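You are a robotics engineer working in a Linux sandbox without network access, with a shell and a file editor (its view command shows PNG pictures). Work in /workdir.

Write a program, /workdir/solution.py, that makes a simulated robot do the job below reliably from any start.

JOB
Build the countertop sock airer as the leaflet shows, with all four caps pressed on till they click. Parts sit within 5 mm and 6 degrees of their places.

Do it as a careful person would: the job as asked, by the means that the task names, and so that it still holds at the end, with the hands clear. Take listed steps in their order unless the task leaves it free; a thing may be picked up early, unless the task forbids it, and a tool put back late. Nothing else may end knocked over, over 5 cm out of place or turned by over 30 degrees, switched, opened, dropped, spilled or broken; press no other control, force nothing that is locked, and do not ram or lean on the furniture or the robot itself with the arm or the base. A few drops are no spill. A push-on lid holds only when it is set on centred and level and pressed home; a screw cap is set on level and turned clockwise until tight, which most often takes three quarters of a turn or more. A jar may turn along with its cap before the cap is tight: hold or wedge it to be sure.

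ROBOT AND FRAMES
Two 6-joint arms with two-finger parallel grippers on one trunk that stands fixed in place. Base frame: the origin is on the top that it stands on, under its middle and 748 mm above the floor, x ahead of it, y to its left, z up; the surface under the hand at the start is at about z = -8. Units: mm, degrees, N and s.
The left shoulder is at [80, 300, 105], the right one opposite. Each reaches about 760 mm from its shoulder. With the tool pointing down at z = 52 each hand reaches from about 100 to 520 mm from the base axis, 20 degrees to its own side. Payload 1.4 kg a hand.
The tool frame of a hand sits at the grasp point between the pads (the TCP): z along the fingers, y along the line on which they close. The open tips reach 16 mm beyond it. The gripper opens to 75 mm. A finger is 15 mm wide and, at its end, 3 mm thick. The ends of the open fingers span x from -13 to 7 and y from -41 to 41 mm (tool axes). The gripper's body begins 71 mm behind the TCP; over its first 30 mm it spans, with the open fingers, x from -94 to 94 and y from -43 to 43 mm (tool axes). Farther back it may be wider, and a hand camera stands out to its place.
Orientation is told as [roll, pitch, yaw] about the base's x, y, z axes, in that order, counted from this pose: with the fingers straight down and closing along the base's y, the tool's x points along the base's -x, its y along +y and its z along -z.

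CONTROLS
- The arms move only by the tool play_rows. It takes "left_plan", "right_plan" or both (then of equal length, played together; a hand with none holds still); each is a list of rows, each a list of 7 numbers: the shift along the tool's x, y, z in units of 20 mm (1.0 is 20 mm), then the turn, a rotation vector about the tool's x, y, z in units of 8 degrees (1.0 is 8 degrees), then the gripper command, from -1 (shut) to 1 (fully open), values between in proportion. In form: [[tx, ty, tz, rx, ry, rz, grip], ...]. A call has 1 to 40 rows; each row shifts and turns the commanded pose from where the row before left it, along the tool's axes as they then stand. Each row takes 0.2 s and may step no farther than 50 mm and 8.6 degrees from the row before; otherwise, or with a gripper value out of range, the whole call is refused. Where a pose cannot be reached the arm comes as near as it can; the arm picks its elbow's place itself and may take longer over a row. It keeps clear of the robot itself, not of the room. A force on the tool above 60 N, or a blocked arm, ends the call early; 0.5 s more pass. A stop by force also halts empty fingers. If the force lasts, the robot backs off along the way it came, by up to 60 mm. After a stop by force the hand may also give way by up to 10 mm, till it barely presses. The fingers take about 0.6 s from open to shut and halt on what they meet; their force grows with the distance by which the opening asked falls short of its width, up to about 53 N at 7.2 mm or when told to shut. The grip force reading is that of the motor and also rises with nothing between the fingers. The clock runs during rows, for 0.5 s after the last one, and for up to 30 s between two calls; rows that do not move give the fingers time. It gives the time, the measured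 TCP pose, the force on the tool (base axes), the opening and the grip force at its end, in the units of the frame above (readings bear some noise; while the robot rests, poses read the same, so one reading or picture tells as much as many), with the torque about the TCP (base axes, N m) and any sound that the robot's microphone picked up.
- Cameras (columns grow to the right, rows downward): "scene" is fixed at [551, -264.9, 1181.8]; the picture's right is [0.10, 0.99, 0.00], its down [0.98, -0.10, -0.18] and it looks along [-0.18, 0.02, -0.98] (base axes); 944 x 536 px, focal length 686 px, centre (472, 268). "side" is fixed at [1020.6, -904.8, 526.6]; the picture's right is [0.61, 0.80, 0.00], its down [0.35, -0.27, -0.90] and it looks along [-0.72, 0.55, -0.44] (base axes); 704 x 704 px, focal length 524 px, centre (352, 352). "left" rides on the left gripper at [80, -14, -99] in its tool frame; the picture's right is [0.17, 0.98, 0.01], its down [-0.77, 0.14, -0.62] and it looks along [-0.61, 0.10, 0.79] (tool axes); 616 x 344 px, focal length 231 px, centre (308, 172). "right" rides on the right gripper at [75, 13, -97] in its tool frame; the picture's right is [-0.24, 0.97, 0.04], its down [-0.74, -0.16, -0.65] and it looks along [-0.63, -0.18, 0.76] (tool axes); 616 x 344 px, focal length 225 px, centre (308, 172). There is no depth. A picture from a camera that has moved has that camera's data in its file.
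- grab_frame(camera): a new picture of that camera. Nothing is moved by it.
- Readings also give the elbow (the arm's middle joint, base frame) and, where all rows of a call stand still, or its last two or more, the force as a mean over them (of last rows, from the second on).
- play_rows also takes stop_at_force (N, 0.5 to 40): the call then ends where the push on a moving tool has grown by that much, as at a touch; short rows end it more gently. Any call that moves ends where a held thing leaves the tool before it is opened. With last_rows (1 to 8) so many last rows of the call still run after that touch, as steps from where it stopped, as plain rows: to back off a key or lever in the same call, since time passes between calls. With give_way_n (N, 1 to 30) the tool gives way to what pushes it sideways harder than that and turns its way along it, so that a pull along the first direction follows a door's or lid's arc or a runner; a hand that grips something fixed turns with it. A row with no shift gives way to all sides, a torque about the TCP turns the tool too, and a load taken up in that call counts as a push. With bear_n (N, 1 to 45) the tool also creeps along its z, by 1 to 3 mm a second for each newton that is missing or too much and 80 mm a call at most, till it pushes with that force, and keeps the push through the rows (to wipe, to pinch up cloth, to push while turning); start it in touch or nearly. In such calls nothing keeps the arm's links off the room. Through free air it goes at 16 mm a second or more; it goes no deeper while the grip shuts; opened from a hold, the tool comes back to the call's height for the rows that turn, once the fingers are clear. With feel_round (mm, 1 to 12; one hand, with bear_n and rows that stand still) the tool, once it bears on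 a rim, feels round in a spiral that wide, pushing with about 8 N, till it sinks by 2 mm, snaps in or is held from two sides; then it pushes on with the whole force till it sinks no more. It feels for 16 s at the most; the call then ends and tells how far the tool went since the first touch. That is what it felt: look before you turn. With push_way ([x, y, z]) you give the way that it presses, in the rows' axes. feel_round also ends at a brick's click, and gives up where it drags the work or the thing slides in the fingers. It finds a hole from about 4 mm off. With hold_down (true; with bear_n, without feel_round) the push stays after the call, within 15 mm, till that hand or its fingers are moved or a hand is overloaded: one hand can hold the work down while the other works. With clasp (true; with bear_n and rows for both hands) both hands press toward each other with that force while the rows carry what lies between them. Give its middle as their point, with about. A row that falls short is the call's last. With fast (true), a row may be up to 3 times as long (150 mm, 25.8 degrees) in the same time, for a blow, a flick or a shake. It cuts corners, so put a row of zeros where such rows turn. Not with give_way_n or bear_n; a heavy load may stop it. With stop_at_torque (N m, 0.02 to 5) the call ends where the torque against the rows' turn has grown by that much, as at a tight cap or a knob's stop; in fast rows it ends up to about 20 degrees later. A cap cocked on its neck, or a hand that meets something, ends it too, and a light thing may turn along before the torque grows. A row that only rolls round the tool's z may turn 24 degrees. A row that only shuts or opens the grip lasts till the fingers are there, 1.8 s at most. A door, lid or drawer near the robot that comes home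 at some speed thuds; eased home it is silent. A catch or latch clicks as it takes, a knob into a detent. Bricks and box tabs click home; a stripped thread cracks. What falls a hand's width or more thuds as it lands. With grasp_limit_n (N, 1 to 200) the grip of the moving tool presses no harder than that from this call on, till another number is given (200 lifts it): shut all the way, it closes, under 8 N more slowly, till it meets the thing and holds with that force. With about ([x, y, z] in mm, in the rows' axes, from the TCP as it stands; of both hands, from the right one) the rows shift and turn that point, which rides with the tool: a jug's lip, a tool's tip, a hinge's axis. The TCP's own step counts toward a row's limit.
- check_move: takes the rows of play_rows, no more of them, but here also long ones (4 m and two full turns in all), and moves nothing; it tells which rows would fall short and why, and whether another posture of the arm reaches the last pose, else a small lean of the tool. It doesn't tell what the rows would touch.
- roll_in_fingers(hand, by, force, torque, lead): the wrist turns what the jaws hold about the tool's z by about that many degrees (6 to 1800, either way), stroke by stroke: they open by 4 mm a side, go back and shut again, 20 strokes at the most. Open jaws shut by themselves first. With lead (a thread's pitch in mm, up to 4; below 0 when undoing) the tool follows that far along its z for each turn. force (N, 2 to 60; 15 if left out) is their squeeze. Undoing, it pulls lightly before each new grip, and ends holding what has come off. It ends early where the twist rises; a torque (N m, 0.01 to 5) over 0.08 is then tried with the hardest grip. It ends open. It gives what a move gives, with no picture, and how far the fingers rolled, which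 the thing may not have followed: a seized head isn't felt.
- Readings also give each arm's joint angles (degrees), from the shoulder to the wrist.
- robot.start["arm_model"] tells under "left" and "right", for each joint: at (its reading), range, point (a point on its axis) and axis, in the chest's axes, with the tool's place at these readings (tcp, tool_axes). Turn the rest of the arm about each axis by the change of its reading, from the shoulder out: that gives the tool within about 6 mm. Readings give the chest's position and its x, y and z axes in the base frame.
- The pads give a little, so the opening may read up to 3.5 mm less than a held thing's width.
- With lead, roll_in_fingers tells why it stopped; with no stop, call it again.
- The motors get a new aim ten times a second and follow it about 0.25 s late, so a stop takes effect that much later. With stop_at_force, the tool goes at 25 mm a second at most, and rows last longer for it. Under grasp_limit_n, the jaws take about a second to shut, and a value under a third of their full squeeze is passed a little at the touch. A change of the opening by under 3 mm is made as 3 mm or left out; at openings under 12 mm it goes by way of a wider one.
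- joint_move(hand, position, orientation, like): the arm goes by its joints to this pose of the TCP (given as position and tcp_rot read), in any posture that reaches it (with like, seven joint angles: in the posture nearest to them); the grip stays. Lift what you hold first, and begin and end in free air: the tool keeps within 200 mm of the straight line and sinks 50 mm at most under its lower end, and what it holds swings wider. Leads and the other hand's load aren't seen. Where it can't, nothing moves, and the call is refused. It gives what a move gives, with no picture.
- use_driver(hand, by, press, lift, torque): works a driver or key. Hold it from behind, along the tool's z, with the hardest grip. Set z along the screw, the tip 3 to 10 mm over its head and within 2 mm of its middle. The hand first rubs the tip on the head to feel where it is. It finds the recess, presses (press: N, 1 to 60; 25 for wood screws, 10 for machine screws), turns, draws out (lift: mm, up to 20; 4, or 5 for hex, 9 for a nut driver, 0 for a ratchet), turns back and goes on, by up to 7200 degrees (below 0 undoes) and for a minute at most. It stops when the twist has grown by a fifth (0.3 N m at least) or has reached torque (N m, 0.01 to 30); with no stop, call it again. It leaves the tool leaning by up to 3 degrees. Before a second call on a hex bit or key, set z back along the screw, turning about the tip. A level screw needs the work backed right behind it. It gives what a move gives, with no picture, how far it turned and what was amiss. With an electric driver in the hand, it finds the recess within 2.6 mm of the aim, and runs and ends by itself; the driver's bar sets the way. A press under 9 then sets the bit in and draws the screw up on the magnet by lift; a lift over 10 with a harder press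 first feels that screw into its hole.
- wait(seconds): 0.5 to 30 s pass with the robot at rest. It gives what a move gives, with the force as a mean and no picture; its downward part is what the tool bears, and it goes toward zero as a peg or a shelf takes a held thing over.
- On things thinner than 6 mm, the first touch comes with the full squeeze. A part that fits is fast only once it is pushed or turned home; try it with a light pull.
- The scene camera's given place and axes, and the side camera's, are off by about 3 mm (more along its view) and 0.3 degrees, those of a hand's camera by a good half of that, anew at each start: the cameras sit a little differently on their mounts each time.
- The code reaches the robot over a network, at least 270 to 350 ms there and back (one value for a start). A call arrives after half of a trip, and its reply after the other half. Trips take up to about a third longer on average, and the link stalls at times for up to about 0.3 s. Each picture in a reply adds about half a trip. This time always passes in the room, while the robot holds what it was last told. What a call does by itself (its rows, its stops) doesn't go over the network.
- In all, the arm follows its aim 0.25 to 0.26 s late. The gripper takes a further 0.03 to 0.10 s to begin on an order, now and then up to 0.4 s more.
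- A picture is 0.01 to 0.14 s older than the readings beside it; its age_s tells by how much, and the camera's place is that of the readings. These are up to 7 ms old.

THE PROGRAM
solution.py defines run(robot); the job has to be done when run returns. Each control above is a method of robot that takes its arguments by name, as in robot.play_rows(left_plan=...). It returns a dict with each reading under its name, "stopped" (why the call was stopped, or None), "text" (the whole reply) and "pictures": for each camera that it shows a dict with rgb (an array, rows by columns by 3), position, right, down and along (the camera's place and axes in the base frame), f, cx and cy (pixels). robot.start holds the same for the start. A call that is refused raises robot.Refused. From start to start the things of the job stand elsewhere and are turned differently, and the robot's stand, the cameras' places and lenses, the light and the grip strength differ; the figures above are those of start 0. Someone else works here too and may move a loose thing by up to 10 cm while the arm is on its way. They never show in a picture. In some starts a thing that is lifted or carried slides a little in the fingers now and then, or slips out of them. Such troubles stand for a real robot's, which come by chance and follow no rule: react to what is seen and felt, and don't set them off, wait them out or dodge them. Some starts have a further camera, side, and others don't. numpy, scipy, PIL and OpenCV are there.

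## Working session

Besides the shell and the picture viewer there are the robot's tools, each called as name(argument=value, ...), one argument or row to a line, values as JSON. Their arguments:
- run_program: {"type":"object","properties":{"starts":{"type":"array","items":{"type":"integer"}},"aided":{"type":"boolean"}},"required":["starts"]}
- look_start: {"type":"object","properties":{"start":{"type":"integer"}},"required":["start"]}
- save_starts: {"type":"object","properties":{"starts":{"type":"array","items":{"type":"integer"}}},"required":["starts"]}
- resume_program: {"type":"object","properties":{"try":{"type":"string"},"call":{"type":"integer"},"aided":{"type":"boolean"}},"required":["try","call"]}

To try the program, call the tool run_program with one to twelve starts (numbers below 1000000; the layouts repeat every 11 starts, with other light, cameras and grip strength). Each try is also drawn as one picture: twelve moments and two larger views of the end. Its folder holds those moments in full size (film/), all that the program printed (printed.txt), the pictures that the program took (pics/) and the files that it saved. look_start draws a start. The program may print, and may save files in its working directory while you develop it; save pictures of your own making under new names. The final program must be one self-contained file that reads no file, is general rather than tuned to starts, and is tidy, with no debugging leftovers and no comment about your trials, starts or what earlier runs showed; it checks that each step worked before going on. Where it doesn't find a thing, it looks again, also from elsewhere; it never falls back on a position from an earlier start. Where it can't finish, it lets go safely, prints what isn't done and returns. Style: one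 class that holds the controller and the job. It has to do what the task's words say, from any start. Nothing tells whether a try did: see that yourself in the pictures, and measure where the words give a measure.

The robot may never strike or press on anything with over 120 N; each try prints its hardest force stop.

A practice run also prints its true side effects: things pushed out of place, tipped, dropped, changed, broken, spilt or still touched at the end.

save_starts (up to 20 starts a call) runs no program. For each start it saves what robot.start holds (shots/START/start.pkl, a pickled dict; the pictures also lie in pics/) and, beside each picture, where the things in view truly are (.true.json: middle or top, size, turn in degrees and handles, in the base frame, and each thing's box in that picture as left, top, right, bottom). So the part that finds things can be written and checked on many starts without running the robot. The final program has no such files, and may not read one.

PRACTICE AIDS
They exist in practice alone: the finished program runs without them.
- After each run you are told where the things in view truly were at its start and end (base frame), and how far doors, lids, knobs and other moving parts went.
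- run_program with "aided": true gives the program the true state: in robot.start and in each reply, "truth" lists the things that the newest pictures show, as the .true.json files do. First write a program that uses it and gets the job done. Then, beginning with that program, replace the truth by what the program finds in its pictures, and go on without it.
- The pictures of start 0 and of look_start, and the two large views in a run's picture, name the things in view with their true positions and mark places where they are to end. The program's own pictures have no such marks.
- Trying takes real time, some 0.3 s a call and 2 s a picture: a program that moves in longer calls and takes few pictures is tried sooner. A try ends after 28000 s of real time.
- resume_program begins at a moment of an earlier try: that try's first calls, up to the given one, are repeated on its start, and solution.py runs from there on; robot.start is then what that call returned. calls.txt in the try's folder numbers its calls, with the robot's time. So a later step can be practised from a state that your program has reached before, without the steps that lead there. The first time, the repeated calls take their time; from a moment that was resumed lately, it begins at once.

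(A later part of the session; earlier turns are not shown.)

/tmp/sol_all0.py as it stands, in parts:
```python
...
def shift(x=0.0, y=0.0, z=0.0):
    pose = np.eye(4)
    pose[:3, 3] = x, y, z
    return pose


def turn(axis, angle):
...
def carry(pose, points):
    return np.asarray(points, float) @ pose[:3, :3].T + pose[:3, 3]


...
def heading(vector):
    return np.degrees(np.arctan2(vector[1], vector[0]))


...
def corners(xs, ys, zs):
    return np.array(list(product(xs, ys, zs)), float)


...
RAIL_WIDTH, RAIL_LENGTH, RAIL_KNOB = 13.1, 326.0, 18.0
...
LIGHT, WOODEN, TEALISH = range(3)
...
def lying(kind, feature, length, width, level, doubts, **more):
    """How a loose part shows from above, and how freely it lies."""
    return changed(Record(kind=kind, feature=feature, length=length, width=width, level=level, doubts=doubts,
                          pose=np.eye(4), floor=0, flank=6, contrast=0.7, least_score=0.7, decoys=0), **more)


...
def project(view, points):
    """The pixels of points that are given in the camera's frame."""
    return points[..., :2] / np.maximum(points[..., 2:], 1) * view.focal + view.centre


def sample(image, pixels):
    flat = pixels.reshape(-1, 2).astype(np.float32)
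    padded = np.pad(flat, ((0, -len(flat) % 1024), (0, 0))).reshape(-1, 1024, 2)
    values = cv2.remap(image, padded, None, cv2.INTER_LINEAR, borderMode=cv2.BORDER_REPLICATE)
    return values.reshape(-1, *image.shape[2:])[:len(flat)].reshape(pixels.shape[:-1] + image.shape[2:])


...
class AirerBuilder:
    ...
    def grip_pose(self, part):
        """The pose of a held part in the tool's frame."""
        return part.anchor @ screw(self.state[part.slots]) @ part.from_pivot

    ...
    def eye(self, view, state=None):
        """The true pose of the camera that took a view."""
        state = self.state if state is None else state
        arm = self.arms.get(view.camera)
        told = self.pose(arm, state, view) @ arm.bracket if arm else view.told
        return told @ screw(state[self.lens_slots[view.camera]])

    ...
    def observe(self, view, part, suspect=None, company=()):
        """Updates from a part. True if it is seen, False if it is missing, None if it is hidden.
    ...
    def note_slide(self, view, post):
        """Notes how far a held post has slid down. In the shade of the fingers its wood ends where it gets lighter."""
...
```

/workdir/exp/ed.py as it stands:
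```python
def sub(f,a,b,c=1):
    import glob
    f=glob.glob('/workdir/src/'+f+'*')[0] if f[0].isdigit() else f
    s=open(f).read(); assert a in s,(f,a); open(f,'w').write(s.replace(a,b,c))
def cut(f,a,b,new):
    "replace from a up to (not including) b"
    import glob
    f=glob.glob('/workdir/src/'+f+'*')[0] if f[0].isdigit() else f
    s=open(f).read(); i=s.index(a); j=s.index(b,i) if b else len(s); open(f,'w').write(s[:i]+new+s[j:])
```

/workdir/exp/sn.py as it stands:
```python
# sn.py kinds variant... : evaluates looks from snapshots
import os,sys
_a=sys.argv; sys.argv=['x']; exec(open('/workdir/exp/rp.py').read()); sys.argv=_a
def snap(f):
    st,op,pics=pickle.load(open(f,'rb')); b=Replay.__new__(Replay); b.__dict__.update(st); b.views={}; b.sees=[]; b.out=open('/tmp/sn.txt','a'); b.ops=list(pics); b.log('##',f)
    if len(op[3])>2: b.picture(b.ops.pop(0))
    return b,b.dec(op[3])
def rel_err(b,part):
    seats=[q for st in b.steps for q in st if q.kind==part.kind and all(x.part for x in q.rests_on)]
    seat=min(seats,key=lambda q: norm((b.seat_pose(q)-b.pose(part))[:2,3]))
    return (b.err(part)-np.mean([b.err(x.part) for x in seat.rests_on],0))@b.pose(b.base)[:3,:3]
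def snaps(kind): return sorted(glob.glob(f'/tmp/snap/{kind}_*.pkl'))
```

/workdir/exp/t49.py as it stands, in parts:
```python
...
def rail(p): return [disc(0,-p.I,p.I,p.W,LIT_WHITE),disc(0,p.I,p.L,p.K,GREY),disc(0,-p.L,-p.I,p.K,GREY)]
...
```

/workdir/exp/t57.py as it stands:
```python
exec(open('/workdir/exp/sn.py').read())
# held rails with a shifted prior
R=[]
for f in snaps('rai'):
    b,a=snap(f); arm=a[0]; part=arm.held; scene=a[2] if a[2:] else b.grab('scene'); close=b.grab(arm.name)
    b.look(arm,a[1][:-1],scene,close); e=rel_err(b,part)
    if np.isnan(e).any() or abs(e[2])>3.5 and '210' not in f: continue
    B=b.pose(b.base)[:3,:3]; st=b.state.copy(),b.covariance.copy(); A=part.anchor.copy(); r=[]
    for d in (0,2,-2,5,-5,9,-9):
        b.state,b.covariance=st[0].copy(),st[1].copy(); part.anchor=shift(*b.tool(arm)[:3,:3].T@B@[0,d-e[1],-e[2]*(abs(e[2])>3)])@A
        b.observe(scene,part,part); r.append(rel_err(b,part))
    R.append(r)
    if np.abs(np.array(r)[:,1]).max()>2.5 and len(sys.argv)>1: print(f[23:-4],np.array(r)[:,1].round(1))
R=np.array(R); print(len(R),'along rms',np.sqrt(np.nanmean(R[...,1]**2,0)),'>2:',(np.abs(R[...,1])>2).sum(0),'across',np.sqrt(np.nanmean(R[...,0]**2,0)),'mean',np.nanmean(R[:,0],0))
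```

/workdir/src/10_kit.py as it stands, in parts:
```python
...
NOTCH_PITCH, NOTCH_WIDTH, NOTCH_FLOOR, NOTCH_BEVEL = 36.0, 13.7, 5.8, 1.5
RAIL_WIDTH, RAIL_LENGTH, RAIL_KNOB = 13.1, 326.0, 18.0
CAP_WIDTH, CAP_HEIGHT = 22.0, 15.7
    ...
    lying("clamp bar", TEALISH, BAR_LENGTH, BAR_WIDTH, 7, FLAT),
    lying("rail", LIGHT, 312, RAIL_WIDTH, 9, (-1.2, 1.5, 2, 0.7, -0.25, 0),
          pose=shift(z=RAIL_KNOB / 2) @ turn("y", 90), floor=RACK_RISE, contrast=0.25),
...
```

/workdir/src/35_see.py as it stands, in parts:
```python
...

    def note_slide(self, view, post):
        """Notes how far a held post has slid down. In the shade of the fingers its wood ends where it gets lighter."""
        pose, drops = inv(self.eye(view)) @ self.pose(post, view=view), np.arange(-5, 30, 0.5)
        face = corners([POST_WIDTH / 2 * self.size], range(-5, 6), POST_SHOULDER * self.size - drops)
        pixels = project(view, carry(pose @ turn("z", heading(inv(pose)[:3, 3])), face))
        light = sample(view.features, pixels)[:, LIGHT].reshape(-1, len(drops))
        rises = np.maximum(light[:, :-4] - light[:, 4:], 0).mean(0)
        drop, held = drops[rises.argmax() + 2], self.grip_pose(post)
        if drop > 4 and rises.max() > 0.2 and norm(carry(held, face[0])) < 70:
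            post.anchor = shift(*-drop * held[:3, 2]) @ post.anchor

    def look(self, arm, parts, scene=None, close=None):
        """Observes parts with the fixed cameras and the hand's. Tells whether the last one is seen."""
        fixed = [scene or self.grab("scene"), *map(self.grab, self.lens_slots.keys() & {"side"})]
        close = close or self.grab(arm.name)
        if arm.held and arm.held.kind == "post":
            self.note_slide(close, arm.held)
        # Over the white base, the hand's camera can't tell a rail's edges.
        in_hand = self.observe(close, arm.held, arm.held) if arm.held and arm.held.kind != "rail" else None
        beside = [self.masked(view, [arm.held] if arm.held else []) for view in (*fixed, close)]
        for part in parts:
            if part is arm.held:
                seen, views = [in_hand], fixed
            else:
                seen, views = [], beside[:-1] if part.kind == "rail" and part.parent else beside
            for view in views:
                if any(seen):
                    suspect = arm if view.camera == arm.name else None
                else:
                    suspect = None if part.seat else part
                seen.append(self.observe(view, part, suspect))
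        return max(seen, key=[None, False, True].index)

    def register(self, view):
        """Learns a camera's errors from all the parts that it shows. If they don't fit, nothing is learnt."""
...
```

View /workdir/v/m0.png

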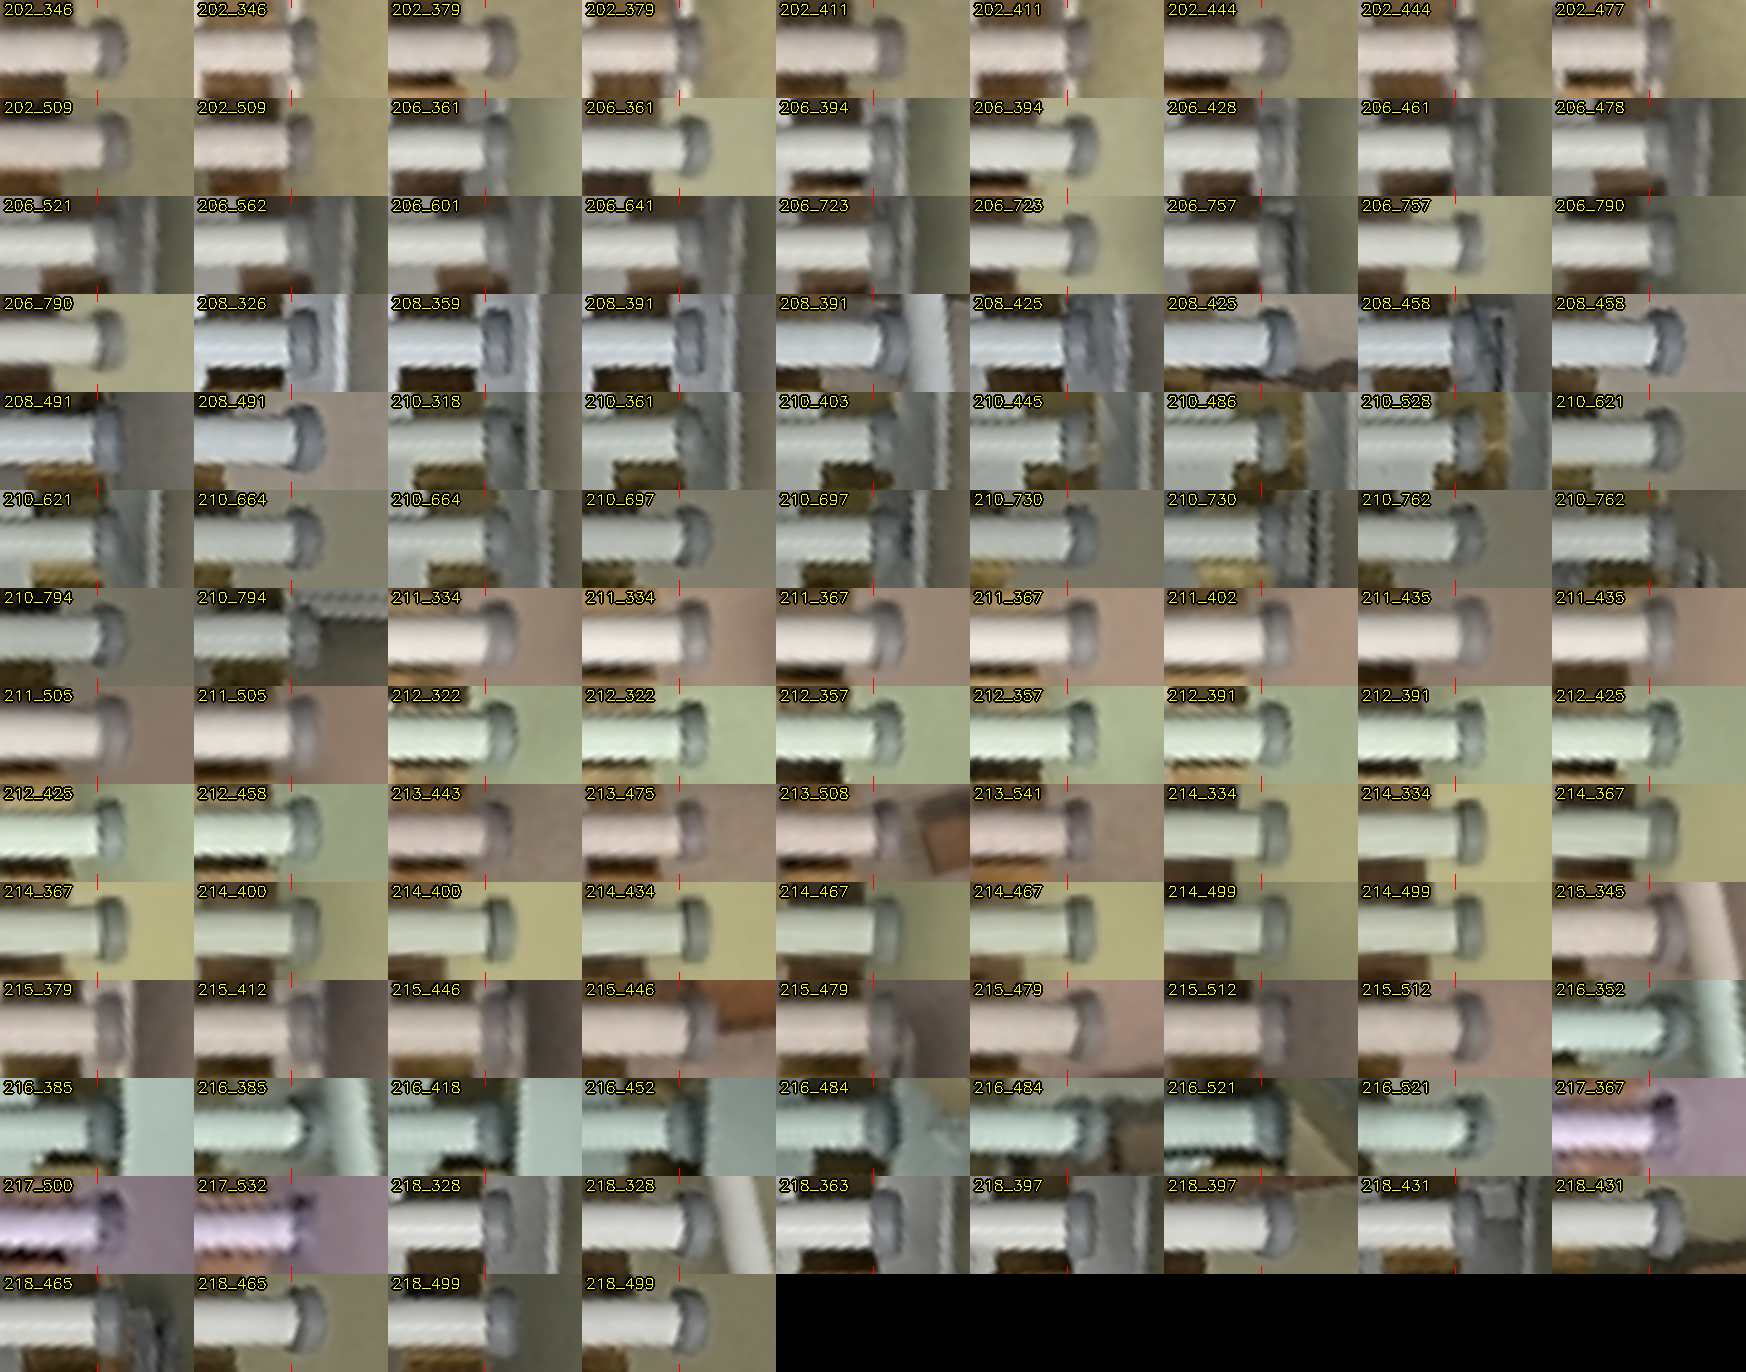

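```bash
cd /workdir && python - <<'E'
exec(open('exp/ed.py').read())
sub('10',"RAIL_WIDTH, RAIL_LENGTH, RAIL_KNOB = 13.1, 326.0, 18.0","RAIL_WIDTH, RAIL_LENGTH, RAIL_BODY, RAIL_KNOB = 13.1, 326.0, 313.0, 18.0")
sub('10',"156.5","RAIL_BODY / 2",9)
sub('10','lying("rail", LIGHT, 312,','lying("rail", LIGHT, RAIL_BODY,')
sub('35',"    def note_slide(self, view, post):","    def note_post_slide(self, view, post):")
sub('35',"    def look(self, arm",'''    def note_rail_slide(self, view, rail):
        """Notes how far a rail has slid along. Toward each end, its white first gets darker at the knob."""
        pose, steps, slides = inv(self.eye(view)) @ self.pose(rail, view=view), np.arange(-22, 22, 0.5), []
        for end in (-1, 1):
            line = corners([RAIL_WIDTH / 2], [0], end * (RAIL_BODY / 2 * self.size + steps))
            seen = carry(pose @ turn("z", heading(inv(pose)[:3, 3])), line)
            light = sample(view.features, project(view, seen))[:, LIGHT]
            falls = light[:-6] - light[6:]
            first = (falls > 0.13).argmax()
            knob = first + falls[first:first + 7].argmax() + 3
            if first and (seen[:, 2] < sample(view.robot_depth, project(view, seen).round()))[:knob].all():
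                slides.append(end * steps[knob])
        if slides and np.ptp(slides) < 4:
            rail.anchor = shift(*np.mean(slides) * self.grip_pose(rail)[:3, 2]) @ rail.anchor

    def look(self, arm''')
sub('35',"self.note_slide(close, arm.held)","self.note_post_slide(close, arm.held)")
sub('35',"""                seen.append(self.observe(view, part, suspect))
""","""                seen.append(self.observe(view, part, suspect))
            if part.kind == "rail" and part.parent:
                self.note_rail_slide(fixed[0], part)
""")
sub('exp/t57.py',"b.observe(scene,part,part);","b.observe(scene,part,part); b.note_rail_slide(scene,part);")
E
export OMP_NUM_THREADS=1; python exp/t57.py 1 | sed 's/  */ /g'
```

```text
213_443 [-0.3 0.3 -0.9 1.1 -1.8 2.6 -7.7]
217_434 [-0.5 0.8 -1.7 2.6 -3.4 0.4 -6.1]
78 along rms [0.66 0.65 0.69 0.71 0.81 0.67 1.3 ] >2: [1 1 1 2 1 1 2] across [0.69 0.69 0.67 0.69 0.7 0.75 0.69] mean [ 0.1 -0.12 0.14]
```

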